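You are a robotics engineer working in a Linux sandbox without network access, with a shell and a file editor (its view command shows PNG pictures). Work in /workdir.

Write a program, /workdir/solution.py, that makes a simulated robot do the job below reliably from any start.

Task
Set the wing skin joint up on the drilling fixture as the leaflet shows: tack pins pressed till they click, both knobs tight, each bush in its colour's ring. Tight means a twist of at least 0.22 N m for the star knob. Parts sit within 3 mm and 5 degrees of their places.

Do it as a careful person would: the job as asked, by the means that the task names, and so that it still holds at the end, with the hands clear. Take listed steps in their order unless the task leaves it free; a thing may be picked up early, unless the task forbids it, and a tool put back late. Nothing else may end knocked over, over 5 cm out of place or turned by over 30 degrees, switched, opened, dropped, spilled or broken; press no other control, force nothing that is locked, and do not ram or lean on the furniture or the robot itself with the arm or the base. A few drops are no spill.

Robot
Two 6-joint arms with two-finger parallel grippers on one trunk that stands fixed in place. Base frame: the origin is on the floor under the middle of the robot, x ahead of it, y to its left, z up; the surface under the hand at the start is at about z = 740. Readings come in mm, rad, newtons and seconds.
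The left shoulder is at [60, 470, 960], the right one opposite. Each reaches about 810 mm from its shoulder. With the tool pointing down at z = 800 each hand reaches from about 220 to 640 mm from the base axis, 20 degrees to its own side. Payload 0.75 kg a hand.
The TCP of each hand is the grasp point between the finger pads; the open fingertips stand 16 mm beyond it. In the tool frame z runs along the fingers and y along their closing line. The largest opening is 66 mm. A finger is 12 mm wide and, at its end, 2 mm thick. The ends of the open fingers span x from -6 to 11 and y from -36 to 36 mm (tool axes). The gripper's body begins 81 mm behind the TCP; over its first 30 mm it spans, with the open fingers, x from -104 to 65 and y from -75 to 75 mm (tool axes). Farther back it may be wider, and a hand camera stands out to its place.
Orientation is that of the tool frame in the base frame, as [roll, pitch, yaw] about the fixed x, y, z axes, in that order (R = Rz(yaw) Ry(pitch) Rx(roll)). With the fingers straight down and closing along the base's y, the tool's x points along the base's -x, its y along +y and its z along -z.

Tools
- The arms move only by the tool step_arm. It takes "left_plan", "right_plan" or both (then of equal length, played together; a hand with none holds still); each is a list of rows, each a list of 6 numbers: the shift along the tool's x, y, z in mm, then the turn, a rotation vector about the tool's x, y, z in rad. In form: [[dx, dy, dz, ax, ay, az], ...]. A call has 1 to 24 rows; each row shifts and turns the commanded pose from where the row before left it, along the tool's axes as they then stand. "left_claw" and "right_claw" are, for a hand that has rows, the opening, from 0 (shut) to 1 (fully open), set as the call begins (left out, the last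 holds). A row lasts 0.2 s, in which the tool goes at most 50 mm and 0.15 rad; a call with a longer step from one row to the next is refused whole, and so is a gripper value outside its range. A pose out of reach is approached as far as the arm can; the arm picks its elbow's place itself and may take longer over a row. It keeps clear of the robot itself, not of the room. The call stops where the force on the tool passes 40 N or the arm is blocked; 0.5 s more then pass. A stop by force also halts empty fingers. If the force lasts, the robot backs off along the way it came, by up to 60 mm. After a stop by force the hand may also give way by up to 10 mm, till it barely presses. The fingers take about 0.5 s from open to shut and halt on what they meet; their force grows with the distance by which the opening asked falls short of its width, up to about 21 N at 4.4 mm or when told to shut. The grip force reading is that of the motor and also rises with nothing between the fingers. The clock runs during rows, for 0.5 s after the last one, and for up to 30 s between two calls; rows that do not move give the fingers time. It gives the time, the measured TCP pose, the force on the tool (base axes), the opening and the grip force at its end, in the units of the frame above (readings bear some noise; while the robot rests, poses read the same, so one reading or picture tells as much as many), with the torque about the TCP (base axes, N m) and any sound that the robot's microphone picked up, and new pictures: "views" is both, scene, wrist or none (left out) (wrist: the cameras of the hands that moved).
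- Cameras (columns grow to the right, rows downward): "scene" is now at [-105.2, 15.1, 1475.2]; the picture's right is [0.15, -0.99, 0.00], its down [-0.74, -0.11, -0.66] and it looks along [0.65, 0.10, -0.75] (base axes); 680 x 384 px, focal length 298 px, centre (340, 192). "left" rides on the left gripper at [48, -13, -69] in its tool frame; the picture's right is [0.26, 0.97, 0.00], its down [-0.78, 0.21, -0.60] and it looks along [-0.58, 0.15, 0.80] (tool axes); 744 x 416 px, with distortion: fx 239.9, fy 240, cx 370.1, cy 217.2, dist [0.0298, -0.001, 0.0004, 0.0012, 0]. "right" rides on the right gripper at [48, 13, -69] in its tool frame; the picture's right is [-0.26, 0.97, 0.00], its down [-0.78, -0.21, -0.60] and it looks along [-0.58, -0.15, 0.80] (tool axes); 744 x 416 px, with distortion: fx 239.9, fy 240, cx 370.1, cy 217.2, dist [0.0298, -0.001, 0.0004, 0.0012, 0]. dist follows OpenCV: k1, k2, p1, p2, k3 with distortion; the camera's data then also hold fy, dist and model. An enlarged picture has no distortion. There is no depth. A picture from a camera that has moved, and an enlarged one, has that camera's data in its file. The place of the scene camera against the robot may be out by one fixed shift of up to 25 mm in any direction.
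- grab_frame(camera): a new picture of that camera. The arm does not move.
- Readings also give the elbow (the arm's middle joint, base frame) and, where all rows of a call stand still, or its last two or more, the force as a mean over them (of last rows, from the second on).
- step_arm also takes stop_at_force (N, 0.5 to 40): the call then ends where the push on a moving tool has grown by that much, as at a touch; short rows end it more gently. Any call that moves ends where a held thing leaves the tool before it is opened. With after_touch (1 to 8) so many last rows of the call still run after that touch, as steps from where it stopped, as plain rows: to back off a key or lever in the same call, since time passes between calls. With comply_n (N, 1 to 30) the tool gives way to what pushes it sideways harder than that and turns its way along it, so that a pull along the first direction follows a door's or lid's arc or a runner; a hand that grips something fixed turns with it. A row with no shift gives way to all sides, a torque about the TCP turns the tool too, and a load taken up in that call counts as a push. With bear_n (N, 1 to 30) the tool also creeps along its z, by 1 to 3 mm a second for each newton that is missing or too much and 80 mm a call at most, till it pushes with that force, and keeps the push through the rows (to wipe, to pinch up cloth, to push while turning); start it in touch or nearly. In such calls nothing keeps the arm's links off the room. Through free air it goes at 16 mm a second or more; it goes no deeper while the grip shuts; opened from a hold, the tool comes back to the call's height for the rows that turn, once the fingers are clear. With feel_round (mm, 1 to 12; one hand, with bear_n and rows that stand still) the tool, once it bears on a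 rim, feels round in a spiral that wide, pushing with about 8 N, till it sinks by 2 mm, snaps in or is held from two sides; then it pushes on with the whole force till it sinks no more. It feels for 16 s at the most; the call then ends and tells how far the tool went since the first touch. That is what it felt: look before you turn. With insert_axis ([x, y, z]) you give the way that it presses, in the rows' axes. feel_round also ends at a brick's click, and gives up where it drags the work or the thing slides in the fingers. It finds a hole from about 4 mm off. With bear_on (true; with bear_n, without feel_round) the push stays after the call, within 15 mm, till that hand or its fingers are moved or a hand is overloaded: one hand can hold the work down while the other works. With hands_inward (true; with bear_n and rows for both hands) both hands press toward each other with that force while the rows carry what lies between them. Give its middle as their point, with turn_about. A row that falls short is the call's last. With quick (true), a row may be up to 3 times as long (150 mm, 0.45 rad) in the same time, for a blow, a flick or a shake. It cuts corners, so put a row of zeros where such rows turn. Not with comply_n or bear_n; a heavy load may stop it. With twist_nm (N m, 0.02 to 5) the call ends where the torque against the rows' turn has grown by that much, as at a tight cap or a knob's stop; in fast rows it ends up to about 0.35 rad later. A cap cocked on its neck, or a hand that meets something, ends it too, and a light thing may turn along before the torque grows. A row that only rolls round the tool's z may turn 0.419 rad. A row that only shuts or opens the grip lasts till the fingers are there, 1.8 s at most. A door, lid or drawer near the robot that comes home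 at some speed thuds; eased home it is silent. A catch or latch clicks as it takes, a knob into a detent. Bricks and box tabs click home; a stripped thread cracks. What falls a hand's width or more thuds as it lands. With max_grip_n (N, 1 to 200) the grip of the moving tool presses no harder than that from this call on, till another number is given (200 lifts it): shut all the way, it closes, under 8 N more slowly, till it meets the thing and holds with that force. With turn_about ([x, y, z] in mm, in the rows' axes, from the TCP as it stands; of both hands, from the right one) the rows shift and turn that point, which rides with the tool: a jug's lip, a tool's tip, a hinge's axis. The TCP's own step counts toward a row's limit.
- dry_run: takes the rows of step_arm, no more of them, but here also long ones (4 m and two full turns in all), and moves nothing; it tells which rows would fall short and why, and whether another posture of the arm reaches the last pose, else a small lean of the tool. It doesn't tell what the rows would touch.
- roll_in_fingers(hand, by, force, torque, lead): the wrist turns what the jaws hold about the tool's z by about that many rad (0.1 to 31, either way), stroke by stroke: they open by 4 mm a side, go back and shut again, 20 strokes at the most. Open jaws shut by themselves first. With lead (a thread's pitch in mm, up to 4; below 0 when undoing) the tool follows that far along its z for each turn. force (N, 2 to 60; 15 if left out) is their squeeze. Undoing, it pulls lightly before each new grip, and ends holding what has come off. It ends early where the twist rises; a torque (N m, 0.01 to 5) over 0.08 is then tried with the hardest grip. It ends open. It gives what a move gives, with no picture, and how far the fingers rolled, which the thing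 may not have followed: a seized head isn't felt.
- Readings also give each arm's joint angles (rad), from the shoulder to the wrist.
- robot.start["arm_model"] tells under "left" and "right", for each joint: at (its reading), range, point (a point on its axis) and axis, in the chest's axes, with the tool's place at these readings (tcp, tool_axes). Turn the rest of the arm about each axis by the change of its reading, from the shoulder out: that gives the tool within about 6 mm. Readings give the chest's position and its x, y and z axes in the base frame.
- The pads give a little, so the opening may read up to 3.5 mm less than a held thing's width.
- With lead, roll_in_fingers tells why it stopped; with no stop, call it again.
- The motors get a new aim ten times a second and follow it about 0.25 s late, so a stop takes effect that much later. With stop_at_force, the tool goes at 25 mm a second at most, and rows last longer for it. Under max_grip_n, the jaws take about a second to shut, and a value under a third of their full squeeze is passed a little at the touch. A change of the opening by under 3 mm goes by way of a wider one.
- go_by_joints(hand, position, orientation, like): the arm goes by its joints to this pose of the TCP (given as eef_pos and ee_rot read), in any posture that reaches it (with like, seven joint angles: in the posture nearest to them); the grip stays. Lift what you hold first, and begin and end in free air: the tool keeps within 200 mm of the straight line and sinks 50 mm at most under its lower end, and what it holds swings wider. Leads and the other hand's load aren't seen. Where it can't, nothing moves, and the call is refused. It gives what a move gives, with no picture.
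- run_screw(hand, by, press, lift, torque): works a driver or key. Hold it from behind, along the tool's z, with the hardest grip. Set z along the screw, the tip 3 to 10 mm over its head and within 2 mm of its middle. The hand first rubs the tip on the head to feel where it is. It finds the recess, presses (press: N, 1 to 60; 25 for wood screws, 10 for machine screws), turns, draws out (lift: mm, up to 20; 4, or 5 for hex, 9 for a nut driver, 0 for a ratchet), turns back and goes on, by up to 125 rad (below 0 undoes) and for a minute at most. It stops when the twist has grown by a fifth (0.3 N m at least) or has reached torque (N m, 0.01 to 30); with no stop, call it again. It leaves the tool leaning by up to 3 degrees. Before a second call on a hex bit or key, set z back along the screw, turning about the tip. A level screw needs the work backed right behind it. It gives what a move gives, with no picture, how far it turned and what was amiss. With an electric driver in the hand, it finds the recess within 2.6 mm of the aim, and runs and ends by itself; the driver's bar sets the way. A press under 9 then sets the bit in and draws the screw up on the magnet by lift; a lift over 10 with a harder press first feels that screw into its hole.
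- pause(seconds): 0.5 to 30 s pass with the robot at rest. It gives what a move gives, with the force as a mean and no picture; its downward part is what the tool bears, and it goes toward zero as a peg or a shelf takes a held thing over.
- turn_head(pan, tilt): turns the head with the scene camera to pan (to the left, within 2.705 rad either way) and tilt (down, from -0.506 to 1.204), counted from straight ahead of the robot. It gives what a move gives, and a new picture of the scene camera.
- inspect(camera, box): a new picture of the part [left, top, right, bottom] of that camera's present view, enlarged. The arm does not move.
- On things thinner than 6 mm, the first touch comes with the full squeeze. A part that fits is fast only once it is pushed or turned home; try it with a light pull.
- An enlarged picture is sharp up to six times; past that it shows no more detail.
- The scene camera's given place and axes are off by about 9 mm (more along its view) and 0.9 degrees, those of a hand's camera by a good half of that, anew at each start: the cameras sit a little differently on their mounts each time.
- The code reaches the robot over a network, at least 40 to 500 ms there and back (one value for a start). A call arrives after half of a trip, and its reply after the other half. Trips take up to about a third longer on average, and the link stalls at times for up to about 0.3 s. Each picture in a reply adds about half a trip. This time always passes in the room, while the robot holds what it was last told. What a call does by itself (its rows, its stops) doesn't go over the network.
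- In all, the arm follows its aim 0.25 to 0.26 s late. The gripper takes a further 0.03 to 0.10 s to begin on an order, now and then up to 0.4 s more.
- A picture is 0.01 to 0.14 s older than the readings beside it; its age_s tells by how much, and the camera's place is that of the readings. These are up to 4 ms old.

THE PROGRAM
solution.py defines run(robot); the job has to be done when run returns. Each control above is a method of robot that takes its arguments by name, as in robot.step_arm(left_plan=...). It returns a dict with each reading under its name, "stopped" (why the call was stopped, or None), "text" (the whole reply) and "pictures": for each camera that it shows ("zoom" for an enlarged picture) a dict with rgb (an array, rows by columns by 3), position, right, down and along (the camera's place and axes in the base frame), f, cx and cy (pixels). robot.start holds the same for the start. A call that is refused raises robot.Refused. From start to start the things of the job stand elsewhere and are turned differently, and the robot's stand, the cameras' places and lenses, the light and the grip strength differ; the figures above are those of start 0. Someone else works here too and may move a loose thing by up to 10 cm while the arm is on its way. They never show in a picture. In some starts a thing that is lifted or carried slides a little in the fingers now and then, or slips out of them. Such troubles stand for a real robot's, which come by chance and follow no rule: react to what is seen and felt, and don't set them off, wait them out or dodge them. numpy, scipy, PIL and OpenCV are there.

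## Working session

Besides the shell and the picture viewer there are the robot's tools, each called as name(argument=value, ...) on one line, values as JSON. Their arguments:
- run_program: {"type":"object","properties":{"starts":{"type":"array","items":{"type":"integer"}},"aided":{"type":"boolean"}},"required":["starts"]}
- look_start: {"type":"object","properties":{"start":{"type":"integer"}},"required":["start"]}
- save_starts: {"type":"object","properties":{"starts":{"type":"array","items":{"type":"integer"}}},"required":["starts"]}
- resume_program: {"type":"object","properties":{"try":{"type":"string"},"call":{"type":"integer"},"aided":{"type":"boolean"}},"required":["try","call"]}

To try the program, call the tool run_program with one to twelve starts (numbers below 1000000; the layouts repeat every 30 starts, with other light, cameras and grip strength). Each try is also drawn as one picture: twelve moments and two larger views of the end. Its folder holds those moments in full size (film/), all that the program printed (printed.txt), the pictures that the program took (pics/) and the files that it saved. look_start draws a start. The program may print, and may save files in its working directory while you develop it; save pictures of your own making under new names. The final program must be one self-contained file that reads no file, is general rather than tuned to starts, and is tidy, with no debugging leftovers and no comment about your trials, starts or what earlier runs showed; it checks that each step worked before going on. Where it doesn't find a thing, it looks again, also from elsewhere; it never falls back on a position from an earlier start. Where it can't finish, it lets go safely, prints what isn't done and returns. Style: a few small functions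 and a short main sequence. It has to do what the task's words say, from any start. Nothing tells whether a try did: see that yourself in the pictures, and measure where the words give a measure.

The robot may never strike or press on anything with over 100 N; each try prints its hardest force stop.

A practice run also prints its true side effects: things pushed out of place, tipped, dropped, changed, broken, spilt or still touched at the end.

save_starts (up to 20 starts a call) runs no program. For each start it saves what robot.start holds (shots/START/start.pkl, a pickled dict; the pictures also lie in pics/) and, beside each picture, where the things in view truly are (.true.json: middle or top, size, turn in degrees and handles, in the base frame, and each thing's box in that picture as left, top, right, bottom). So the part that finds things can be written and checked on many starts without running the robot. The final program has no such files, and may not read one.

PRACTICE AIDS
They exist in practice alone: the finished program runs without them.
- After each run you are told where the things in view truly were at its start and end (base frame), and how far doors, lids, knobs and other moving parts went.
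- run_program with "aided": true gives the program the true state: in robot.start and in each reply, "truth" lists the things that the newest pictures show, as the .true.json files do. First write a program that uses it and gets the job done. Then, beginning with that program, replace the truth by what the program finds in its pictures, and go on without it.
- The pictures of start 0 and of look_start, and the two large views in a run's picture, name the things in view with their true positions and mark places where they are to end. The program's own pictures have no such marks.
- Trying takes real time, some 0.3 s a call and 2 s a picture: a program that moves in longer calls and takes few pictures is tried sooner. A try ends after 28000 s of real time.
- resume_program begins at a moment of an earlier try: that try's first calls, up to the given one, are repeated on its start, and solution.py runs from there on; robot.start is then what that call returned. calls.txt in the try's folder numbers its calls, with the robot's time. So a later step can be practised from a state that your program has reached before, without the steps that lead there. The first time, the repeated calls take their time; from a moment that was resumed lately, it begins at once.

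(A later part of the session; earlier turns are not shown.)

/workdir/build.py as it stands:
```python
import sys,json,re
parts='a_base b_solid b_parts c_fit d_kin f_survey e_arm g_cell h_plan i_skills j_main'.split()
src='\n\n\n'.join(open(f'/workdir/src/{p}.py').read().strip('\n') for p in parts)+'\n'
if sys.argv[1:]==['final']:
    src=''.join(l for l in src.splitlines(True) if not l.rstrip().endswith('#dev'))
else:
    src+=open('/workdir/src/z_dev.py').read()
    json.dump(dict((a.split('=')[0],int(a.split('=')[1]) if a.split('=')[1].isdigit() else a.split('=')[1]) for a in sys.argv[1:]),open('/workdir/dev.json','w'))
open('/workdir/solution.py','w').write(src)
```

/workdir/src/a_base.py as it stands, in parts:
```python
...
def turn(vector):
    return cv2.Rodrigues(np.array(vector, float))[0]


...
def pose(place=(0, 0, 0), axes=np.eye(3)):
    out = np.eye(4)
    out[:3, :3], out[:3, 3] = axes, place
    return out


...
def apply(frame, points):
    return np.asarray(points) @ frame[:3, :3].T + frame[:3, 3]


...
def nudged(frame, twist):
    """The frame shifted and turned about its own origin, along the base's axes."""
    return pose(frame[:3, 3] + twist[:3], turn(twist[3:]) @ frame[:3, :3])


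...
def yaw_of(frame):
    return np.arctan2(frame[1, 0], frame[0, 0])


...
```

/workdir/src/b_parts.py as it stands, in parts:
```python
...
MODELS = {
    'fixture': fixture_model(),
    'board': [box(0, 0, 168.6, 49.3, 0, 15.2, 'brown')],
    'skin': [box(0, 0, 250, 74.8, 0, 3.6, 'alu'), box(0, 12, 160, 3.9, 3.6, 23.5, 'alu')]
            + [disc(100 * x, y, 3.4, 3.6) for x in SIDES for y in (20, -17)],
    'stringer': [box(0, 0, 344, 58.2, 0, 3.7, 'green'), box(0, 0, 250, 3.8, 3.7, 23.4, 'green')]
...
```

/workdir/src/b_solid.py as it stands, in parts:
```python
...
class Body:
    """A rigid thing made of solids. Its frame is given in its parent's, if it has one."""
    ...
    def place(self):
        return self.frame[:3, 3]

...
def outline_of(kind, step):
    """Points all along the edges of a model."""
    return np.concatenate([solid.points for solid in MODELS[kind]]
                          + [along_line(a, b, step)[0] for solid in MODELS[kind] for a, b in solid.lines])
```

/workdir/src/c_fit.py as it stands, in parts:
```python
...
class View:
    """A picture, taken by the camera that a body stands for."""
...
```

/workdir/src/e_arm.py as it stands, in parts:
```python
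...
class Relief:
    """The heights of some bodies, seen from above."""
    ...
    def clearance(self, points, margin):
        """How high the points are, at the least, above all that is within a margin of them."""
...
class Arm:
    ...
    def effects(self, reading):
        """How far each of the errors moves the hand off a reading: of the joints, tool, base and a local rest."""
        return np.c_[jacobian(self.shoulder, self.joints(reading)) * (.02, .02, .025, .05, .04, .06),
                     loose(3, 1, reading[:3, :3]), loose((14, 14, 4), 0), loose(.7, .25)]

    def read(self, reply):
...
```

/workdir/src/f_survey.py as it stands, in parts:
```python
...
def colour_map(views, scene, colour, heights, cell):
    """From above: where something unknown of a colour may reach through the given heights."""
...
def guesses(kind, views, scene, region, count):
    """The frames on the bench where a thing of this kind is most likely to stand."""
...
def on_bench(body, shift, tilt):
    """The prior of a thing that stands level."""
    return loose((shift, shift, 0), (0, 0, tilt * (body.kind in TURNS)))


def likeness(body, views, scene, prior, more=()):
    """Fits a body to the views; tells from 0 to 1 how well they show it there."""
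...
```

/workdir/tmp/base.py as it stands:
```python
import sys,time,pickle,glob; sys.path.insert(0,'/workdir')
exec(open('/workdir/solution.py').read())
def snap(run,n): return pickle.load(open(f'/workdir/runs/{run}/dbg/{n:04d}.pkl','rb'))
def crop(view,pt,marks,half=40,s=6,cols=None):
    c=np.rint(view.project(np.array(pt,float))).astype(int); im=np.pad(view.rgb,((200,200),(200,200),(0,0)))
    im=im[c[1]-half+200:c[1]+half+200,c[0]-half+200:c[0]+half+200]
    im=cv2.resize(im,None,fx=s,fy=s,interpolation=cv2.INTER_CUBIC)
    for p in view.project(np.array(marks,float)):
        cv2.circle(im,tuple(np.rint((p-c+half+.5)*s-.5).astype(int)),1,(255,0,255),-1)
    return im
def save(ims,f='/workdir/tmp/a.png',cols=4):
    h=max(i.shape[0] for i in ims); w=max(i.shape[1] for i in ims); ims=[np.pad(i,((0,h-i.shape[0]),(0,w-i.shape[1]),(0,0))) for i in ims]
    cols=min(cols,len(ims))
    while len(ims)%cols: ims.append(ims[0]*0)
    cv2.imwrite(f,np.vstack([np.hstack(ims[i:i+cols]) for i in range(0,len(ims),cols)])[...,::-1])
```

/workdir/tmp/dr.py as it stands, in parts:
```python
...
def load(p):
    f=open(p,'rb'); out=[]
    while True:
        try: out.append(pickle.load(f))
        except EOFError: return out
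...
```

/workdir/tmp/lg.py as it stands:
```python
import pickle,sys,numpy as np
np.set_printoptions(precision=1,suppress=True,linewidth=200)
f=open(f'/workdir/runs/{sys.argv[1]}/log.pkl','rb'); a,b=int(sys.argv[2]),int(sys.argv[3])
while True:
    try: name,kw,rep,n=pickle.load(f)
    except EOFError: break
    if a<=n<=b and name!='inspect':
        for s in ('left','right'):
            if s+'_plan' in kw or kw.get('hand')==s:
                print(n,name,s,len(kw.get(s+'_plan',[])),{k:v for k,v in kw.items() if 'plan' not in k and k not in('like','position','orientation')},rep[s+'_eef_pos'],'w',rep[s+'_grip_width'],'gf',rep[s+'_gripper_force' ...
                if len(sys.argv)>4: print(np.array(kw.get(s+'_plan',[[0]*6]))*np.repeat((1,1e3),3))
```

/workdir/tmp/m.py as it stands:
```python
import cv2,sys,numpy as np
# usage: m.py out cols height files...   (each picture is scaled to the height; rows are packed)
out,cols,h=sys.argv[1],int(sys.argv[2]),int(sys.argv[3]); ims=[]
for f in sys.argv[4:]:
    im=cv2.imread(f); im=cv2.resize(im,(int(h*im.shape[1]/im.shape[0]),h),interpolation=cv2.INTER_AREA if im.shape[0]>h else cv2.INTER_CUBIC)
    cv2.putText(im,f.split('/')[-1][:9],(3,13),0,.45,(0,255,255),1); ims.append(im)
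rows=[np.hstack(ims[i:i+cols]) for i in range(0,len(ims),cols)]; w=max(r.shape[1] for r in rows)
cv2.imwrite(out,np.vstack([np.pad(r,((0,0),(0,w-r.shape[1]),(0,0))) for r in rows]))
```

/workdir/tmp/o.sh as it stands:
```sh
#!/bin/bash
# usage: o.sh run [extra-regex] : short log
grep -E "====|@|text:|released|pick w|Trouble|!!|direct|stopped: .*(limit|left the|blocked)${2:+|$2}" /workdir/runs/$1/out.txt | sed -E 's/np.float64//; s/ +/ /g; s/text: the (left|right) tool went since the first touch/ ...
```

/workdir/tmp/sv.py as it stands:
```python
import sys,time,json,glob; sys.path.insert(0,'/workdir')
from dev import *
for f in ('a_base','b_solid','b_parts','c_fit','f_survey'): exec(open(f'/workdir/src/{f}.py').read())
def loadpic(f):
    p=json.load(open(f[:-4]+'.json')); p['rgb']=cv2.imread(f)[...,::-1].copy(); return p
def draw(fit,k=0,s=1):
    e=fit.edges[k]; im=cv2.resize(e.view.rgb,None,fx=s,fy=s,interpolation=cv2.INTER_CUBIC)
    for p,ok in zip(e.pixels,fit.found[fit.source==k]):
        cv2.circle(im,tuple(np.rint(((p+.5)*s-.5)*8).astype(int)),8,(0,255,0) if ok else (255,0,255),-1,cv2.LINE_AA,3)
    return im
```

```bash
cd /workdir && ls runs | tail -20; ls tmp/leaf* ; cat tmp/leaf.py | head -30; ls runs/025_start1 | head -40; bash tmp/o.sh 025_start1 | tail -90
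```

```text
011_start2
012_start2
013_start2
013_start3
014_start2
014_start3
015_start3
016_start3
017_start3
018_start3
019_start3
020_start3
021_start3
022_start3
023_start3
024_start3
025_start1
025_start3
025_start4
025_start5
tmp/leaf.py
exec(open('/workdir/tmp/sv.py').read())
from scipy.optimize import least_squares
SF=pickle.load(open('/workdir/tmp/scenefits.pkl','rb'))
for s,px in ((2,[(264.5,156.5),(379,158.5),(378,73.5),(257,72)]),(8,[(950.5-680,166),(1041.5-680,158),(1040-680,91),(938.5-680,98)])):
    v=View(loadpic(f'/workdir/runs/004_start{s}/pics/004_scene.png'),Body('c',SF[s][1]))
    def res(p):
        w,h,l=p[3:]; return (v.project(apply(flat(p[0],p[1],740,p[2]),[(-w,0,0),(w,0,0),(w,l,h),(-w,l,h)]))-px).ravel()
    r=least_squares(res,[700,0,-1.57,210,290,80]); print(r.x,r.fun)
calls.txt
dbg
film
film.png
log.pkl
out.txt
pics
printed.txt
solution.py
state0043_19.pkl
state0080_19.pkl
state0103_18.pkl
state0129_17.pkl
state0175_16.pkl
state0209_15.pkl
state0285_14.pkl
state0341_13.pkl
state0369_12.pkl
state0396_11.pkl
state0422_10.pkl
state0470_9.pkl
state0535_8.pkl
state0576_7.pkl
state0621_6.pkl
state0659_6.pkl
state0682_5.pkl
state0716_5.pkl
state0738_4.pkl
state0765_3.pkl
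state0788_2.pkl
state0811_1.pkl
 422 901 656 ==== spacer [ 295. -454. 740.] -> [330. 6. 740.] cost 0.6 ('right', (1.0), 38)
 429 920 665 pick width 20.9 miss [-0.058 -0.035 -0.391 0.002 0.009 0.002]
 438 938 678 @ pushed 0 s -0.2 l [-1.8 -1.8] z [-2.6 -2.6] roll -0.01 -0.00 F [-10.4 0.2 15.2]
 442 942 682 released spacer off [ 0.491 -0.087 -1.913 0.002 -0.008 0. ]
 442 942 682 ==== spacer [330. 6. 740.] -> [494. 201. 776.] cost 0.1 ('left', (1.0), 38)
 452 974 697 pick width 20.8 miss [ 1.461 -1.204 -0.631 -0.008 -0.001 -0.001]
 466 1002 719 @ pushed 0 s -0.1 l [-1.3 -1.3] z [-1.1 -1.1] roll -0.02 0.01 F [ 2.8 5.7 16. ]
 470 1006 723 released spacer off [ 0.928 -0.647 -1.946 0.002 -0.006 0. ]
 470 1006 723 direct 15.4 stop-over 2.4
 470 1006 723 ==== jig [ 450. -214. 740.] -> [330. 6. 740.] cost 0.2 ('right', (1.0), 66.0)
 478 1030 735 pick width 57.7 miss [ 1.55 1.121 1.063 0.004 -0.005 -0.001]
 489 1050 753 @ pushed 0 s 0.8 l [-1.2 0.3] z [-0.9 -0.6] roll -0.00 -0.00 F [-4.2 2.4 12.6]
 493 1055 757 released jig off [ 0.268 1.301 -0.078 -0. 0.002 0.004]
 493 1055 757 ==== jig [330. 6. 740.] -> [495. 46. 800.] cost 2.1 ('left', (30.0), 66.0)
 505 1093 776 pick width 58.1 miss [ 0.193 0.328 1.018 -0.006 0.003 0.005]
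 516 1125 805 went: [0.0, 3.2, -6.4]
 518 1125 808 @ felt s 0.7 l [-0.3 -1.1] z [23.1 22.9] roll -0.34 0.00 F [ 4. 3.7 -0.4]
 525 1135 822 @ pushed 0 s -0.1 l [-0.1 -1.3] z [ 0. 11.3] roll -0.01 -0.04 F [ 0.5 -1.2 10. ]
 526 1153 850 went: [-0.4, -0.4, -0.5]
 528 1153 853 @ pushed 9 s -0.0 l [ 0.6 -1.3] z [-0.1 11.3] roll -0.00 -0.04 F [-0.3 3.7 6.3]
 529 1172 883 went: [-0.4, 1.3, -6.0]
 531 1172 886 @ pushed 11 s 0.7 l [ 0.7 -0.5] z [-0.3 -0.4] roll -0.01 0.00 F [ 7.5 11.2 -2. ]
 535 1178 893 released jig off [-0.004 1.108 -0.102 -0.002 0.002 -0.005]
 535 1178 893 ==== knob [ 536. -446. 740.] -> [ 496. -109. 812.] cost 1.6 ('right', (5.0), 49)
 545 1203 911 pick width 36.4 miss [ 2.579 1.348 2.172 0. -0.001 -0.035]
 556 1222 934 @ pushed 0 s -0.1 l [-0. -0.] z [7.2 7.2] roll 0.02 0.00 F [ 7.8 -0.2 6. ]
 557 1241 951 went: [0.0, 0.1, -0.4]
 559 1241 954 @ pushed 9 s -0.1 l [-0. -0.] z [7.4 7.4] roll 0.02 0.00 F [-14.8 3. 9.1]
 560 1308 1006 text: fingers rolled: 2.845 / strokes: 5
 560 1308 1006 @ rolled [-3. -5.3 21.8] w 65.7 F [3.3 1.5 3.9]
 563 1344 1027 text: fingers rolled: 0.017 / strokes: 1
 563 1344 1027 @ rolled [ 6.4 -5.7 12.9] w 65.7 F [ 2.5 2.7 -0.7]
 566 1397 1061 text: fingers rolled: 0.0 / strokes: 1
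 566 1397 1061 @ rolled [ 9.9 1.2 22. ] w 65.6 F [ 1.7 0.7 -1.7]
 569 1425 1088 text: fingers rolled: 0.0 / strokes: 2
 569 1425 1088 @ rolled [10. 6.2 28.7] w 59.6 F [-1.2 -0.1 -0.2]
 576 1431 1095 released knob off [-0.037 0.39 -0.823 0.001 -0.012 0.033]
 576 1431 1095 ==== knob [441. 559. 740.] -> [494. 201. 812.] cost 0.2 ('left', (1.0), 49)
 587 1459 1114 pick width 36.7 miss [0.486 1.818 0.545 0.004 0. 0.045]
 599 1484 1141 @ pushed 0 s -1.1 l [0. 0.] z [7. 7.] roll 0.01 0.00 F [0.2 1.1 4.6]
 600 1502 1156 went: [0.0, -0.1, -0.2]
 602 1502 1159 @ pushed 9 s -1.0 l [-0.1 -0.1] z [7.1 7.1] roll 0.01 0.00 F [ 0.1 -1.9 9.9]
 603 1546 1187 text: fingers rolled: 4.52 / strokes: 6
 603 1546 1187 @ rolled [-1.2 -0.2 -6.7] w 36.9 F [-1.4 0.8 -0.1]
 606 1609 1220 text: fingers rolled: 1.658 / strokes: 4
 606 1609 1220 @ rolled [-4.5 -2.8 11.2] w 66.1 F [-5.4 3.2 2.3]
 609 1662 1266 text: fingers rolled: 0.052 / strokes: 3
 609 1662 1266 @ rolled [-6.1 -2.2 10.7] w 32.6 F [-1.2 1.5 2. ]
 612 1691 1302 text: fingers rolled: 0.925 / strokes: 3
 612 1691 1302 @ rolled [-4.1 0.6 10.9] w 33.6 F [ 1.4 -1.9 -0.1]
 615 1756 1367 text: fingers rolled: 0.052 / strokes: 3
 615 1756 1367 @ rolled [-7.7 -1.4 10.6] w 65.2 F [ 2.9 -2.6 5.8]
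 621 1760 1375 released knob off [ 0.608 0.628 4.864 -0.039 -0.005 -0.017]
 621 1760 1375 ==== yellow [ 691. -392. 740.] -> [480. -4. 783.] cost 1.2 ('right', (25.0), 36)
 632 1794 1394 pick width 18.7 miss [ 2.183 1.164 3.546 0.001 -0.014 -0.002]
 634 1797 1397 !! the yellow cannot be set down as it sits in the fingers
 646 1822 1415 @ pushed 0 s 5.8 l [1.6 1.6] z [-1.8 -1.8] roll 0.01 -0.04 F [-8.8 -5.1 16. ]
 650 1827 1419 released yellow off [ 1.806 3.688 -0.94 -0. 0.007 0. ]
 659 1843 1432 ==== yellow [331. 10. 740.] -> [480. -4. 783.] cost 1.3 ('right', (25.0), 36)
 666 1863 1446 pick width 18.6 miss [-0.701 1.662 0.973 -0.005 -0.006 -0.002]
 678 1887 1468 @ pushed 0 s 1.2 l [-0.4 -0.4] z [0.2 0.2] roll 0.02 -0.01 F [-2. 0.9 9.9]
 682 1892 1474 released yellow off [ 0.888 0.59 -0.063 0.006 -0.007 0. ]
 682 1892 1475 direct 8.4 stop-over 5.3
 682 1892 1475 ==== yellow [ 655. -125. 740.] -> [510. 96. 783.] cost 8.4 ('right', (55.0), 36)
 690 1913 1484 pick width 18.7 miss [ 1.678 1.76 2.15 0.016 -0.013 0. ]
 692 1916 1487 !! the yellow cannot be set down as it sits in the fingers
 704 1944 1504 @ pushed 0 s -2.0 l [2.9 2.9] z [-2.8 -2.8] roll 0.00 -0.01 F [ 6.9 -6.1 10.1]
 708 1949 1508 released yellow off [ 3.75 2.738 -0.444 -0.011 -0.023 -0.001]
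 716 1964 1518 ==== yellow [333. 10. 740.] -> [510. 96. 783.] cost 0.5 ('left', (15.0), 36)
 723 1981 1527 pick width 18.7 miss [ 3.141 -0.122 0.65 0.002 0.001 0.003]
 734 2002 1548 @ pushed 0 s 1.1 l [-0.1 -0.1] z [-0.4 -0.4] roll 0.01 -0.02 F [ 5.9 -0.9 11.7]
 738 2006 1555 released yellow off [-0.335 -0.437 0.038 0.001 -0. -0. ]
 738 2006 1556 ==== blue [ 633. -471. 740.] -> [479. 96. 783.] cost 4.6 ('right', (45.0), 36)
 748 2037 1570 pick width 18.9 miss [ 1.197 0.598 -0.492 0.003 -0.011 0.003]
 761 2066 1597 @ pushed 0 s 1.1 l [1.4 1.4] z [0.3 0.3] roll 0.02 -0.01 F [ -4.4 -11.5 8.8]
 765 2070 1602 released blue off [ 1.005 0.919 0.365 0.013 -0.017 0. ]
 765 2070 1603 ==== blue [ 445. -424. 740.] -> [512. -4. 783.] cost 2.8 ('right', (30.0), 36)
 772 2088 1612 pick width 19.0 miss [ 1.807 0.47 0.541 0.007 -0.011 0.006]
 784 2114 1635 @ pushed 0 s 0.7 l [-1.3 -1.3] z [-0.1 -0.1] roll -0.01 -0.02 F [-2. 3.5 13.2]
 788 2119 1642 released blue off [ 1.285 0.748 -0.332 -0.001 -0.008 -0. ]
 788 2119 1642 ==== white [ 561. -144. 740.] -> [480. 47. 783.] cost 2.4 ('right', (35.0), 36)
 795 2137 1651 pick width 18.6 miss [-1.06 0.335 0.849 0.002 -0.01 0.01 ]
 807 2163 1673 @ pushed 0 s 0.8 l [0.7 0.7] z [0.1 0.1] roll 0.02 -0.01 F [-3.2 -7.2 11.4]
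 811 2167 1679 released white off [ 0.96 -0.436 0.039 0.012 -0.023 0. ]
 811 2167 1679 ==== white [ 337. -319. 740.] -> [511. 46. 783.] cost 7.9 ('right', (45.0), 36)
 818 2187 1688 pick width 18.6 miss [-1.045 0.178 -0.56 0.002 -0.01 0.004]
 829 2210 1709 @ pushed 0 s 1.0 l [-1. -1.] z [25.9 25.9] roll -0.01 0.01 F [1.4 0.3 4.6]
 830 2230 1749 went: [-0.2, 0.1, -2.8]
 830 2230 1749 @ pushed 9 s 0.9 l [-1.4 -1.4] z [-2. -2.] roll -0.04 -0.01 F [ 9.8 -5.4 9.3]
 835 2236 1760 released white off [ 2.198 0.237 -0.349 -0.004 -0.037 0. ]
```

View /workdir/start0/pics/000_scene.png

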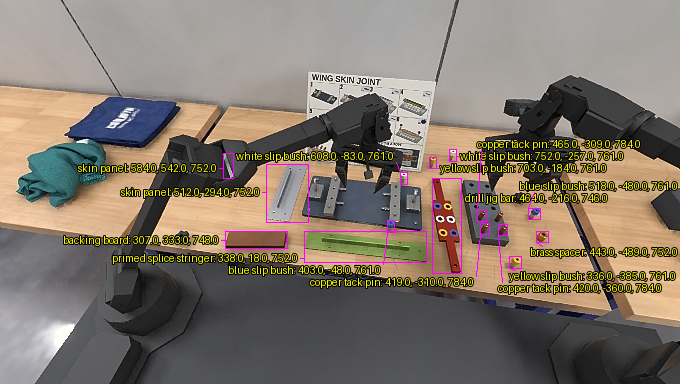

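```bash
cd /workdir && head -60 runs/025_start5/out.txt | cut -c1-170; grep -n "!!" runs/025_start5/out.txt; ls runs/025_start5/dbg | tr '\n' ' '
```

```text
   5     11     8 look ('finger 0.96/78 ('finger 0.97/68 |x| 1.0
   7     14    10 look ('finger 1.00/72 ('finger 0.93/70 |x| 1.5
  11     22    16 look ('finger 1.00/70 ('finger 0.82/66 |x| 2.3
  13     25    19 look ('finger 0.03/2 ('finger 0.10/6 |x| 2.0
  17     27    28 find fixture 0.81 [494.7  35.3 740. ]
  17     27    29 find jig 0.85 [ 448.7 -200.1  740. ]
  17     27    30 find stringer 0.96 [346.6  62.4 740. ]
  17     27    31 find board 0.99 [384.4 365.3 740. ]
  17     27    34 find skin 0.95 [596.2 435.2 740. ]
  17     27    36 find skin 0.94 [579.5 301.4 740. ]
  17     27    37 find block 0.87 [ 511.9 -348.7  740. ]
  17     27    39 find leaflet 0.70 [ 734.1 -100.1  740. ]
  17     27    41 find pin 0.62 [ 464.  -323.3  754. ]
  17     27    43 find pin 0.61 [ 417.9 -322.6  754. ]
  17     27    45 find pin 0.61 [ 417.4 -372.6  754. ]
  17     27    46 find pin 0.51 [ 463.6 -373.5  754. ]
  17     27    48 find knob 0.26 [225.3 275.8 740. ]
  17     27    49 find spacer 0.81 [ 602.3 -461.3  740. ]
  17     27    50 find spacer 0.79 [ 421.5 -488.2  740. ]
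  17     27    50 find blue 0.85 [ 290.2 -420.9  740. ]
  17     27    51 find blue 0.56 [ 637.7 -130.5  740. ]
  17     27    52 find yellow 0.76 [ 529.1 -281.3  740. ]
  17     27    52 find yellow 0.74 [ 626.3 -283.7  740. ]
  17     27    53 find white 0.73 [ 669.8 -324.2  740. ]
  17     27    53 find white 0.63 [ 751.2 -353.9  740. ]
  20     52    65 look fixture 0.85/404 jig 0.93/132 stringer 0.97/141 skin 0.76/29 skin 0.85/52 |x| 1.1
  23     61    71 look fixture 0.89/465 stringer 1.00/113 board 0.98/57 skin 0.91/75 skin 0.94/103 |x| 2.1
  26     71    77 look fixture 0.80/280 jig 0.94/363 |x| 0.7
  29     79    83 look fixture 0.92/432 board 1.00/40 skin 0.96/22 skin 0.88/66 |x| 0.8
  34     98    94 look fixture 0.87/449 jig 0.97/35 stringer 0.97/152 skin 0.71/54 |x| 1.9
  37    106   100 look fixture 0.89/475 jig 0.95/189 stringer 0.98/171 |x| 1.1
  40    117   107 look fixture 0.86/309 board 0.89/55 skin 0.89/70 skin 0.88/194 |x| 1.2
  43    125   114 look fixture 0.88/445 jig 0.98/166 stringer 0.92/11 |x| 1.2
  43    125   114 ==== board [383. 365. 740.] -> [501.  36. 752.] cost 3.5 ('left', np.float64(25.0), 66)
  46    137   120 look board 1.00/128 |x| 1.4
  46    137   120 settle palm off 4.83 miss [ -4.8  -0.2 -11.7] [ 3.  9. -5.]
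  47    142   122 settle palm off 1.04 miss [ 0.2  1.  -0. ] [-0. 10.  4.]
  50    148   125 pick width 49.4 miss [ 1.945  0.864  1.095 -0.001  0.003  0.002]
  56    161   135 look board 0.98/324 fixture 0.90/981 |x| 2.4
  56    161   135 in hand [-1.382 -0.044  1.602 -0.009 -0.004  0.   ] hand [ 0.053 -0.122  1.258  0.004 -0.001  0.002]
  56    161   135 settle board off 3.52 miss [ 2.7 -1.2 -3.6] [-13.  -1.  -7.]
  57    167   139 settle board off 1.88 miss [-1.3  1.  -1.6] [-5.  1. -3.]
  58    171   141 settle board off 1.31 miss [ 0.7 -1.1  3.1] [-9. -0.  1.]
  59    175   144 settle board off 1.46 miss [ 0.5 -1.3  3.2] [-8. -0.  3.]
  60    180   146 settle board off 1.47 miss [-1.2  0.5 -1.4] [-3. -1.  2.]
  64    184   151 look board 0.99/319 fixture 0.90/1007 |x| 1.8
  64    184   151 in hand [ 0.083  0.042 -0.185 -0.002 -0.026  0.002] hand [ 0.296  0.267  0.266  0.001  0.001 -0.001]
  64    184   151 @ pushed 0 s -0.7 l [-1.5 -2.7] z [15.3 10.6] roll -0.01 0.03 F [ 6.9  7.3 12.1]
  65    196   158    stopped: stopped in row 2 (left hand): it sank and bears again, or is held from two sides; the commanded pose is now th
  65    196   158    text: the left tool went since the first touch: [-2.9, 0.2, -12.5]
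  67    196   161 look board 0.97/287 fixture 0.90/1091 |x| 2.3
  67    196   161 in hand [ 0.713  0.08  -0.379 -0.007  0.068 -0.004] hand [ 0.116 -0.363  0.233  0.001 -0.     0.   ]
  67    196   161 @ pushed 9 s -0.9 l [0.7 0.1] z [0.6 0.5] roll -0.02 0.00 F [-4.3 -7.7  0.8]
  71    203   166 look board 0.98/121 fixture 0.93/285 |x| 1.6
  71    203   166 released board off [-0.514 -1.156  0.822 -0.    -0.001 -0.004]
  71    203   166 ==== skin [577. 301. 740.] -> [463.  36. 768.] cost 5.7 ('left', np.float64(5.0), 20)
  75    214   172 look skin 0.92/184 |x| 2.6
  75    214   172 settle palm off 1.45 miss [ -1.3  -0.7 -10. ] [ 9. -1. -3.]
  76    219   174 settle palm off 0.83 miss [-0.8  0.   0. ] [11.  1. -4.]
  79    225   177 pick width 3.7 miss [ 1.047  0.193  0.866  0.009 -0.004 -0.001]
62:  81    228   179 !! the left arm stopped: stopped in row 2 (left hand): the held thing left the tool; the commanded pose is now the measured one
145: 199    523   382 !! the spacer is not seen in the fingers
148: 208    538   396 !! the spacer is not seen in the fingers
173: 232    597   439 !! the pin is not seen in the fingers
176: 242    616   454 !! the pin is not seen in the fingers
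200: 266    671   493 !! the pin is not seen in the fingers
203: 276    690   507 !! the pin is not seen in the fingers
227: 300    746   548 !! the pin is not seen in the fingers
0005.jpg 0007.jpg 0011.jpg 0013.jpg 0020.jpg 0020.pkl 0023.jpg 0023.pkl 0026.jpg 0026.pkl 0029.jpg 0029.pkl 0034.jpg 0034.pkl 0037.jpg 0037.pkl 0040.jpg 0040.pkl 0043.jpg 0043.pkl 0046.jpg 0046.pkl 0056.jpg 0056.pkl 0064.jpg 0064.pkl 0067.jpg 0067.pkl 0071.jpg 0071.pkl 0075.jpg 0075.pkl 0095.jpg 0095.pkl 0105.jpg 0105.pkl 0113.jpg 0113.pkl 0117.jpg 0117.pkl 0120.jpg 0120.pkl 0130.jpg 0130.pkl 0136.jpg 0136.pkl 0139.jpg 0139.pkl 0143.jpg 0143.pkl 0147.jpg 0147.pkl 0157.jpg 0157.pkl 0167.jpg 0167.pkl 0177.jpg 0177.pkl 0181.jpg 0181.pkl 0187.jpg 0187.pkl 0197.jpg 0197.pkl 0199.jpg 0199.pkl 0206.jpg 0206.pkl 0208.jpg 0208.pkl 0219.jpg 0219.pkl 0230.jpg 0230.pkl 0232.jpg 0232.pkl 0240.jpg 0240.pkl 0242.jpg 0242.pkl 0253.jpg 0253.pkl 0264.jpg 0264.pkl 0266.jpg 0266.pkl 0274.jpg 0274.pkl 0276.jpg 0276.pkl 0287.jpg 0287.pkl 0298.jpg 0298.pkl 0300.jpg 0300.pkl 
```

```bash
cd /workdir && python tmp/m.py tmp/a.jpg 2 400 runs/025_start5/dbg/0005.jpg runs/025_start5/dbg/0007.jpg runs/025_start5/dbg/0011.jpg runs/025_start5/dbg/0013.jpg; for s in 1 3 4; do head -4 runs/025_start$s/out.txt; done; sed -n 56,75p runs/025_start5/out.txt | cut -c1-150; python tmp/lg.py 025_start5 76 84
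```

```text
   5     10     7 look ('finger 0.99/75 ('finger 0.97/67 |x| 1.9
   7     12    10 look ('finger 1.00/77 ('finger 0.99/75 |x| 1.8
  11     20    15 look ('finger 0.96/64 ('finger 0.99/74 |x| 1.6
  13     22    17 look ('finger 0.92/73 ('finger 0.97/75 |x| 0.6
   5     11     7 look ('finger 0.97/72 ('finger 1.00/68 |x| 2.2
   7     13    10 look ('finger 1.00/78 ('finger 0.99/78 |x| 1.2
  12     22    16 look ('finger 1.00/68 ('finger 0.95/71 |x| 2.1
  14     24    18 look ('finger 1.00/76 ('finger 0.99/73 |x| 0.6
   5     11     8 look ('finger 1.00/74 ('finger 1.00/64 |x| 3.1
   7     14    10 look ('finger 1.00/73 ('finger 0.95/74 |x| 0.6
  11     22    17 look ('finger 0.98/65 ('finger 0.93/68 |x| 2.3
  13     24    20 look ('finger 0.97/77 ('finger 0.99/77 |x| 0.7
  71    203   166 ==== skin [577. 301. 740.] -> [463.  36. 768.] cost 5.7 ('left', np.float64(5.0), 20)
  75    214   172 look skin 0.92/184 |x| 2.6
  75    214   172 settle palm off 1.45 miss [ -1.3  -0.7 -10. ] [ 9. -1. -3.]
  76    219   174 settle palm off 0.83 miss [-0.8  0.   0. ] [11.  1. -4.]
  79    225   177 pick width 3.7 miss [ 1.047  0.193  0.866  0.009 -0.004 -0.001]
  81    228   179    stopped: stopped in row 2 (left hand): the held thing left the tool; the commanded pose is now the measured one
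  81    228   179 !! the left arm stopped: stopped in row 2 (left hand): the held thing left the tool; the commanded pose is now the measured one
  91    249   190 check jig 0.85 [-0.1 -0.   0. ]
  91    249   190 check stringer 0.96 [-0.2  0.   0. ]
  91    249   190 check skin 0.94 [-0.3  0.1  0. ]
  91    249   190 check block 0.98 [ 0.1 -0.1  0. ]
  91    249   190 check leaflet 0.68 [0.  0.1 0. ]
  91    249   191 check pin 0.61 [-0.1  0.   0. ]
  91    249   191 check pin 0.63 [-0.1 -0.   0. ]
  91    249   191 check pin 0.62 [-0.1 -0.1  0. ]
  91    249   191 check pin 0.53 [-0.  -0.1  0. ]
  91    249   191 check spacer 0.82 [ 0.2 -0.   0. ]
  91    249   191 check spacer 0.78 [ 0.1 -0.   0. ]
  91    249   191 check blue 0.83 [ 0.  -0.1  0. ]
  91    249   191 check blue 0.60 [0.1 0.1 0. ]
76 step_arm left 17 {} [570.7, 319.0, 787.5] w 20.3 gf 0.1 F [2.3, -0.7, 2.6] M [0.11, 0.08, 0.04]
77 step_arm left 6 {} [570.2, 318.6, 775.3] w 20.3 gf 0.1 F [2.6, -0.5, 3.5] M [0.09, 0.1, 0.06]
78 step_arm left 6 {} [568.6, 318.9, 765.7] w 20.3 gf 0.1 F [-3.4, 1.3, 3.6] M [0.1, 0.07, 0.08]
79 step_arm left 4 {'left_claw': 0.0} [568.9, 318.9, 765.5] w 3.7 gf 32.9 F [0.7, -0.3, 3.7] M [0.07, 0.15, 0.06]
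80 step_arm left 6 {} [568.5, 318.4, 785.9] w 0.0 gf 24.0 F [-1.9, 0.6, -4.5] M [-0.01, -0.07, 0.11]
81 step_arm left 6 {} [568.8, 318.3, 787.1] w 0.0 gf 23.3 F [-1.6, -0.3, 0.3] M [0.04, -0.09, 0.02]
82 step_arm left 4 {'left_claw': 0.15151515151515152} [568.8, 318.2, 789.0] w 10.1 gf 0.0 F [-7.9, 2.6, -2.7] M [-0.09, -0.08, -0.04]
83 step_arm left 6 {} [573.4, 316.6, 822.5] w 10.1 gf 0.0 F [-1.0, 0.7, -4.3] M [-0.04, -0.15, -0.08]
84 step_arm left 6 {} [574.3, 316.5, 850.3] w 10.1 gf 0.0 F [-1.7, 0.0, -4.4] M [0.06, -0.1, -0.06]
```

View /workdir/tmp/a.jpg

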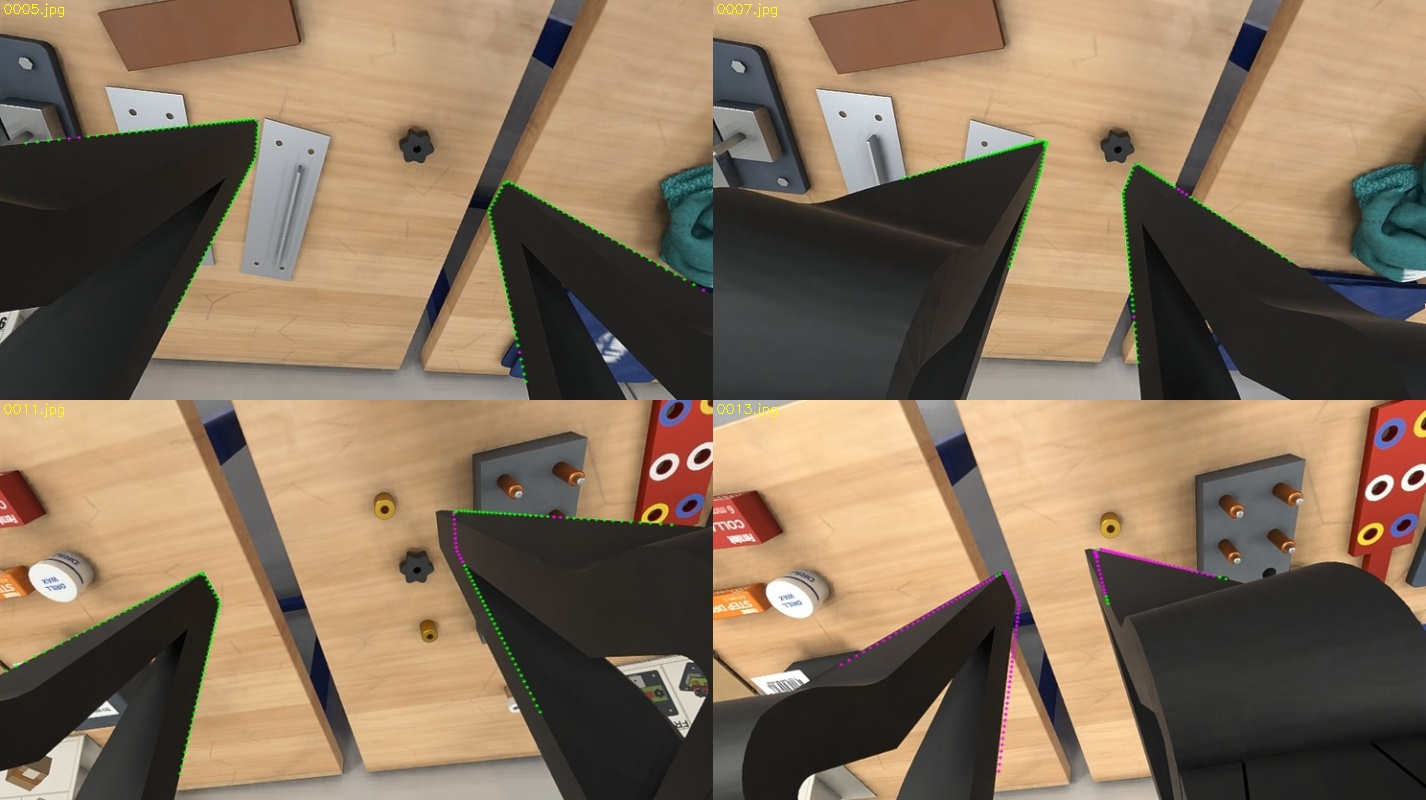

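```bash
cd /workdir && sed -n '/==== board/,/==== skin/p' runs/025_start1/out.txt | grep -v "check " | cut -c1-150 | head -30; python tmp/lg.py 025_start1 46 58; ls runs/025_start1/dbg/00[4-7]*.jpg; python tmp/m.py tmp/a.jpg 1 330 runs/025_start1/dbg/005[5-9].jpg
```

```text
  43    112   106 ==== board [321. 396. 740.] -> [495.  46. 752.] cost 4.1 ('left', np.float64(25.0), 66)
  47    126   115 look board 1.00/132 |x| 1.1
  47    126   115 settle palm off 1.62 miss [  0.2   1.6 -11.7] [-2.  3. -3.]
  48    130   117 settle palm off 5.43 miss [ 5.4 -0.4  2.3] [-4. -8. -3.]
  49    134   118 settle palm off 3.01 miss [-3.   0.3  0.1] [-3. -2. -1.]
  50    138   120 settle palm off 1.11 miss [-0.9  0.7 -1.4] [ 4. -3. -3.]
  53    143   122 pick width 49.9 miss [-0.779  1.078  0.649  0.     0.005  0.006]
  59    155   132 look board 0.24/75 fixture 0.83/951 |x| 2.3
  61    155   134 look board 0.23/71 fixture 0.83/996 |x| 1.6
  61    155   134 !! the board is not seen in the fingers
  70    173   147 look board 0.19/59 |x| 2.7
  72    173   149 look board 0.16/52 |x| 2.1
  72    173   149 !! the board is not seen in the fingers
  80    187   161 find board 0.99 [332.6 371.4 740. ]
  80    187   161 ==== board [333. 371. 740.] -> [495.  46. 752.] cost 3.8 ('left', np.float64(25.0), 66)
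  83    200   167 look board 1.00/134 |x| 0.8
  83    200   167 settle palm off 0.39 miss [ -0.4  -0.  -10.9] [-1.  6. -3.]
  87    207   171 pick width 49.5 miss [ 2.56   2.148 -0.058 -0.    -0.003  0.006]
  93    219   180 look board 0.98/303 fixture 0.91/1066 |x| 2.1
  93    219   180 in hand [-1.597  0.033  1.374 -0.009 -0.001  0.008] hand [-0.537  0.859 -0.203  0.002 -0.     0.002]
  93    219   180 settle board off 2.39 miss [ 1.5 -1.4 -4.2] [-15.   5.  -5.]
  94    224   182 settle board off 1.23 miss [ 0.7 -0.1  1. ] [-1.  9.  7.]
  99    229   188 look board 0.98/280 fixture 0.91/1151 |x| 1.3
  99    229   188 in hand [ 0.511 -0.07  -0.441  0.004  0.008 -0.002] hand [-0.406 -0.198  0.011  0.     0.001  0.002]
  99    229   188 @ pushed 0 s -0.9 l [ 0.1 -0.2] z [0.6 0.7] roll -0.01 -0.00 F [ 7.7  7.1 11.4]
 103    234   191 look board 0.99/133 fixture 0.94/292 |x| 1.8
 103    234   191 released board off [-0.051 -1.297  0.897  0.001  0.003 -0.006]
 103    234   191 ==== skin [557. 286. 740.] -> [457.  46. 768.] cost 5.6 ('left', np.float64(10.0), 20)
46 step_arm left 7 {'left_claw': 1.0} [321.8, 387.5, 788.0] w 66.1 gf 0.0 F [1.3, 2.0, 3.6] M [-0.03, 0.1, -0.02]
48 step_arm left 17 {} [316.5, 389.0, 774.3] w 66.1 gf 0.1 F [-5.7, 1.2, 3.2] M [0.03, 0.03, 0.18]
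49 step_arm left 17 {} [324.9, 388.3, 776.3] w 66.1 gf 0.1 F [-1.2, 0.9, 2.7] M [0.06, -0.08, 0.19]
50 step_arm left 17 {} [322.7, 387.9, 777.8] w 66.1 gf 0.0 F [-1.9, 1.1, 3.1] M [-0.08, 0.07, 0.07]
51 step_arm left 6 {} [322.5, 387.9, 766.2] w 66.1 gf 0.1 F [1.4, 0.2, 3.3] M [-0.04, 0.15, -0.03]
52 step_arm left 6 {} [322.1, 387.2, 760.3] w 66.1 gf 0.1 F [0.4, 1.1, 3.8] M [-0.08, 0.11, -0.05]
53 step_arm left 4 {'left_claw': 0.0} [322.5, 386.5, 760.1] w 49.9 gf 22.0 F [2.2, 1.4, 4.4] M [-0.03, 0.28, -0.24]
54 step_arm left 6 {} [330.9, 385.9, 783.0] w 49.9 gf 21.6 F [2.3, 0.4, -8.7] M [-0.1, -0.12, -0.01]
55 step_arm left 6 {} [330.2, 385.9, 789.5] w 49.9 gf 22.0 F [0.8, 0.7, -7.9] M [-0.06, -0.15, -0.01]
56 step_arm left 24 {} [496.7, 42.3, 810.8] w 49.9 gf 22.0 F [-0.5, 1.3, 2.0] M [0.26, 0.09, -0.08]
57 step_arm left 12 {} [495.4, 41.9, 795.5] w 49.8 gf 21.7 F [-0.4, 0.8, 2.9] M [0.29, 0.12, -0.06]
runs/025_start1/dbg/0040.jpg
runs/025_start1/dbg/0043.jpg
runs/025_start1/dbg/0047.jpg
runs/025_start1/dbg/0059.jpg
runs/025_start1/dbg/0061.jpg
runs/025_start1/dbg/0070.jpg
runs/025_start1/dbg/0072.jpg
```

View /workdir/tmp/a.jpg

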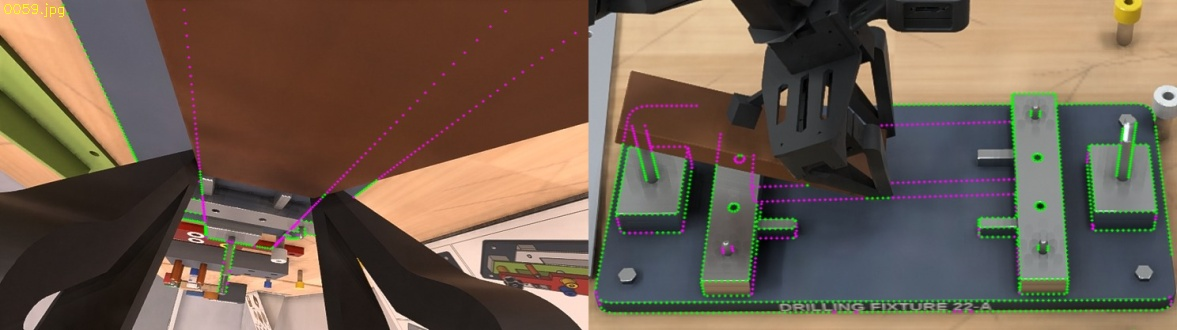

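```bash
cd /workdir && python build.py && cat > tmp/x1.py <<'E'
exec(open('/workdir/tmp/base.py').read())
f=open('runs/025_start1/log.pkl','rb'); L={}
try:
    while 1:
        e=pickle.load(f); L[e[3]]=e
except EOFError: pass
cell=snap('025_start1',59)[0]; arm=cell.arms[0]
r=L[55][2]; T=pose(r['left_eef_pos'],Rotation.from_euler('xyz',r['left_ee_rot']).as_matrix())
rel=Relief([t for t in cell.things if t is not arm.held])
for n in (56,57):
    for row in L[n][1]['left_plan']:
        T=T@pose(row[:3],turn(row[3:])); B=nudged(T,arm.effects(T)@arm.errors)@arm.held.local
        pts=apply(B,outline_of('board',6))
        print(n,T[:3,3].round(),B[:3,3].round(),np.degrees(yaw_of(B)).round(),apply(B,[(-85,0,0),(85,0,0)])[:,2].round(),rel.clearance(pts,4).round(),rel.clearance(pts,20).round())
print([(t.kind,t.place.round()) for t in cell.things[:7]])
E
OMP_NUM_THREADS=1 python tmp/x1.py; python tmp/m.py tmp/a.jpg 1 330 runs/025_start1/dbg/0047.jpg runs/025_start1/dbg/0070.jpg
```

```text
56 [330. 386. 798.] [330. 394. 778.] 94.0 [779. 778.] 37.0 35.0
56 [326. 386. 801.] [325. 394. 782.] 94.0 [782. 782.] 42.0 42.0
56 [329. 384. 801.] [328. 392. 782.] 94.0 [782. 782.] 42.0 39.0
56 [338. 380. 801.] [338. 387. 783.] 93.0 [783. 782.] 42.0 39.0
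56 [353. 371. 802.] [353. 379. 783.] 93.0 [784. 783.] 39.0 39.0
56 [373. 358. 821.] [372. 365. 803.] 93.0 [804. 802.] 58.0 58.0
56 [395. 340. 821.] [394. 347. 803.] 92.0 [804. 802.] 58.0 39.0
56 [418. 317. 825.] [417. 324. 808.] 92.0 [809. 807.] 43.0 43.0
56 [430. 304. 853.] [429. 310. 836.] 91.0 [838. 835.] 86.0 66.0
56 [442. 291. 880.] [440. 296. 864.] 91.0 [866. 863.] 94.0 94.0
56 [462. 259. 880.] [460. 264. 865.] 91.0 [866. 863.] 38.0 37.0
56 [478. 224. 880.] [476. 230. 865.] 90.0 [867. 864.] 37.0 37.0
56 [490. 188. 880.] [487. 194. 865.] 90.0 [867. 864.] 93.0 37.0
56 [497. 153. 880.] [494. 159. 866.] 90.0 [867. 865.] 93.0 37.0
56 [500. 120. 880.] [497. 126. 866.] 90.0 [867. 865.] 93.0 36.0
56 [500.  92. 880.] [497.  98. 866.] 90.0 [867. 865.] 93.0 37.0
56 [498.  69. 880.] [495.  74. 866.] 90.0 [867. 865.] 97.0 93.0
56 [495.  60. 852.] [493.  66. 838.] 90.0 [838. 837.] 69.0 69.0
56 [493.  51. 824.] [491.  57. 810.] 90.0 [810. 809.] 41.0 41.0
56 [491.  41. 820.] [489.  47. 806.] 90.0 [807. 805.] 37.0 37.0
56 [490.  37. 820.] [489.  43. 806.] 90.0 [807. 805.] 37.0 37.0
56 [500.  44. 813.] [499.  51. 799.] 91.0 [799. 799.] 31.0 31.0
56 [499.  43. 810.] [497.  50. 796.] 91.0 [796. 796.] 28.0 28.0
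56 [497.  42. 807.] [496.  49. 793.] 91.0 [793. 793.] 25.0 25.0
57 [496.  42. 804.] [495.  48. 790.] 91.0 [791. 790.] 22.0 22.0
57 [495.  41. 802.] [493.  47. 788.] 91.0 [788. 788.] 19.0 19.0
57 [494.  40. 800.] [493.  46. 786.] 91.0 [786. 785.] 17.0 17.0
57 [493.  39. 798.] [492.  45. 784.] 91.0 [784. 783.] 15.0 15.0
57 [492.  39. 796.] [491.  45. 782.] 90.0 [782. 781.] 13.0 13.0
57 [491.  38. 794.] [490.  44. 780.] 90.0 [781. 780.] 11.0 11.0
57 [490.  38. 793.] [490.  44. 779.] 90.0 [779. 778.] 10.0 10.0
57 [490.  38. 792.] [489.  44. 778.] 90.0 [778. 777.] 9.0 9.0
57 [489.  37. 791.] [489.  43. 777.] 90.0 [777. 777.] 8.0 8.0
57 [489.  37. 791.] [488.  43. 776.] 90.0 [777. 776.] 8.0 8.0
57 [489.  37. 790.] [488.  43. 776.] 90.0 [777. 776.] 7.0 7.0
57 [489.  37. 790.] [488.  43. 776.] 90.0 [776. 775.] 7.0 7.0
[('fixture', array([495.,  46., 740.])), ('jig', array([ 450., -214.,  740.])), ('stringer', array([332.,  51., 740.])), ('board', array([495.,  48., 781.])), ('skin', array([557., 286., 740.])), ('skin', array([500., 401., 740.])), ('block', array([ 513., -339.,  740.]))]
```

View /workdir/tmp/a.jpg

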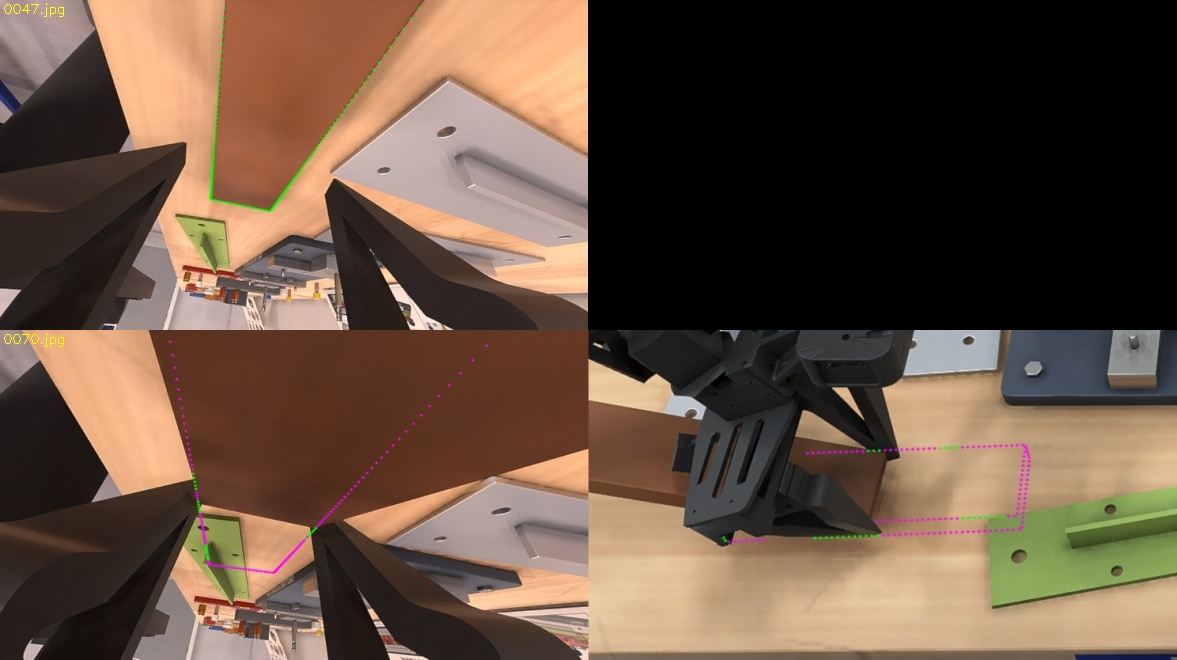

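```bash
cd /workdir && ls runs/025_start5/pics | head -30 | tr '\n' ' '; python tmp/m.py tmp/a.jpg 3 290 runs/025_start5/pics/01[5-7]_*.png
```

```text
000_left.json 000_left.png 000_right.json 000_right.png 000_scene.json 000_scene.png 006_zoom.json 006_zoom.png 009_zoom.json 009_zoom.png 014_zoom.json 014_zoom.png 016_zoom.json 016_zoom.png 017_scene.json 017_scene.png 018_zoom.json 018_zoom.png 019_zoom.json 019_zoom.png 020_zoom.json 020_zoom.png 024_zoom.json 024_zoom.png 028_zoom.json 028_zoom.png 032_zoom.json 032_zoom.png 036_zoom.json 036_zoom.png 
```

View /workdir/tmp/a.jpg

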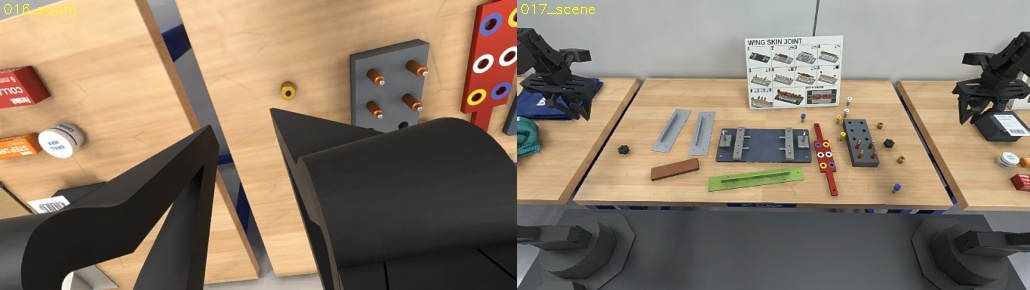

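```bash
cd /workdir && cat > tmp/x1.py <<'E'
exec(open('/workdir/tmp/base.py').read())
import json
from PIL import Image
def loadpic(f):
    d=json.load(open(f[:-4]+'.json')); d['rgb']=np.array(Image.open(f).convert('RGB')); return d
cell=pickle.load(open('runs/025_start5/state0043_19.pkl','rb'))
for a in cell.arms: a.hand.frame=a.home
views=[View(loadpic(f'runs/025_start5/pics/0{n}_zoom.png'),cell.eye) for n in (18,19,20)]
scene=cell.things
reg=np.array([(220,-600),(860,660)])
main=MODELS['knob'][0]
seen=colour_map(views,scene,'black',np.percentile(main.points[:,2],(0,100)),2)
for fr in guesses('knob',views,scene,reg,12):
    b=Body('knob',fr); print(fr[:3,3], likeness(b,views,scene,on_bench(b,4,10)), b.place.round())
cv2.imwrite('tmp/a.png',np.vstack([(seen.T[::-1,::-1]*255).astype(np.uint8)]))
E
OMP_NUM_THREADS=1 python tmp/x1.py
```

```text
[228. 320. 740.] 0.21571648690292758 [227. 314. 740.]
[226. 260. 740.] 0.16026186579378068 [226. 258. 740.]
[228. 306. 740.] 0.1458033023194863 [231. 306. 740.]
[226. 222. 740.] 0.0766291748948227 [229. 223. 740.]
[226. 274. 740.] 0.2628595041322314 [225. 276. 740.]
[226. 246. 740.] 0.1378440072016461 [225. 243. 740.]
[226. 164. 740.] 0.15476392663043478 [224. 166. 740.]
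[468. 588. 740.] 0.8480937721998579 [467. 587. 740.]
[228. 334. 740.] 0.20121028744326777 [228. 330. 740.]
[228. 292. 740.] 0.13017438070404172 [229. 297. 740.]
[ 500. -466.  740.] 0.7652020340428123 [ 498. -465.  740.]
[ 228. -588.  740.] 0.06072874493927125 [ 225. -591.  740.]
```

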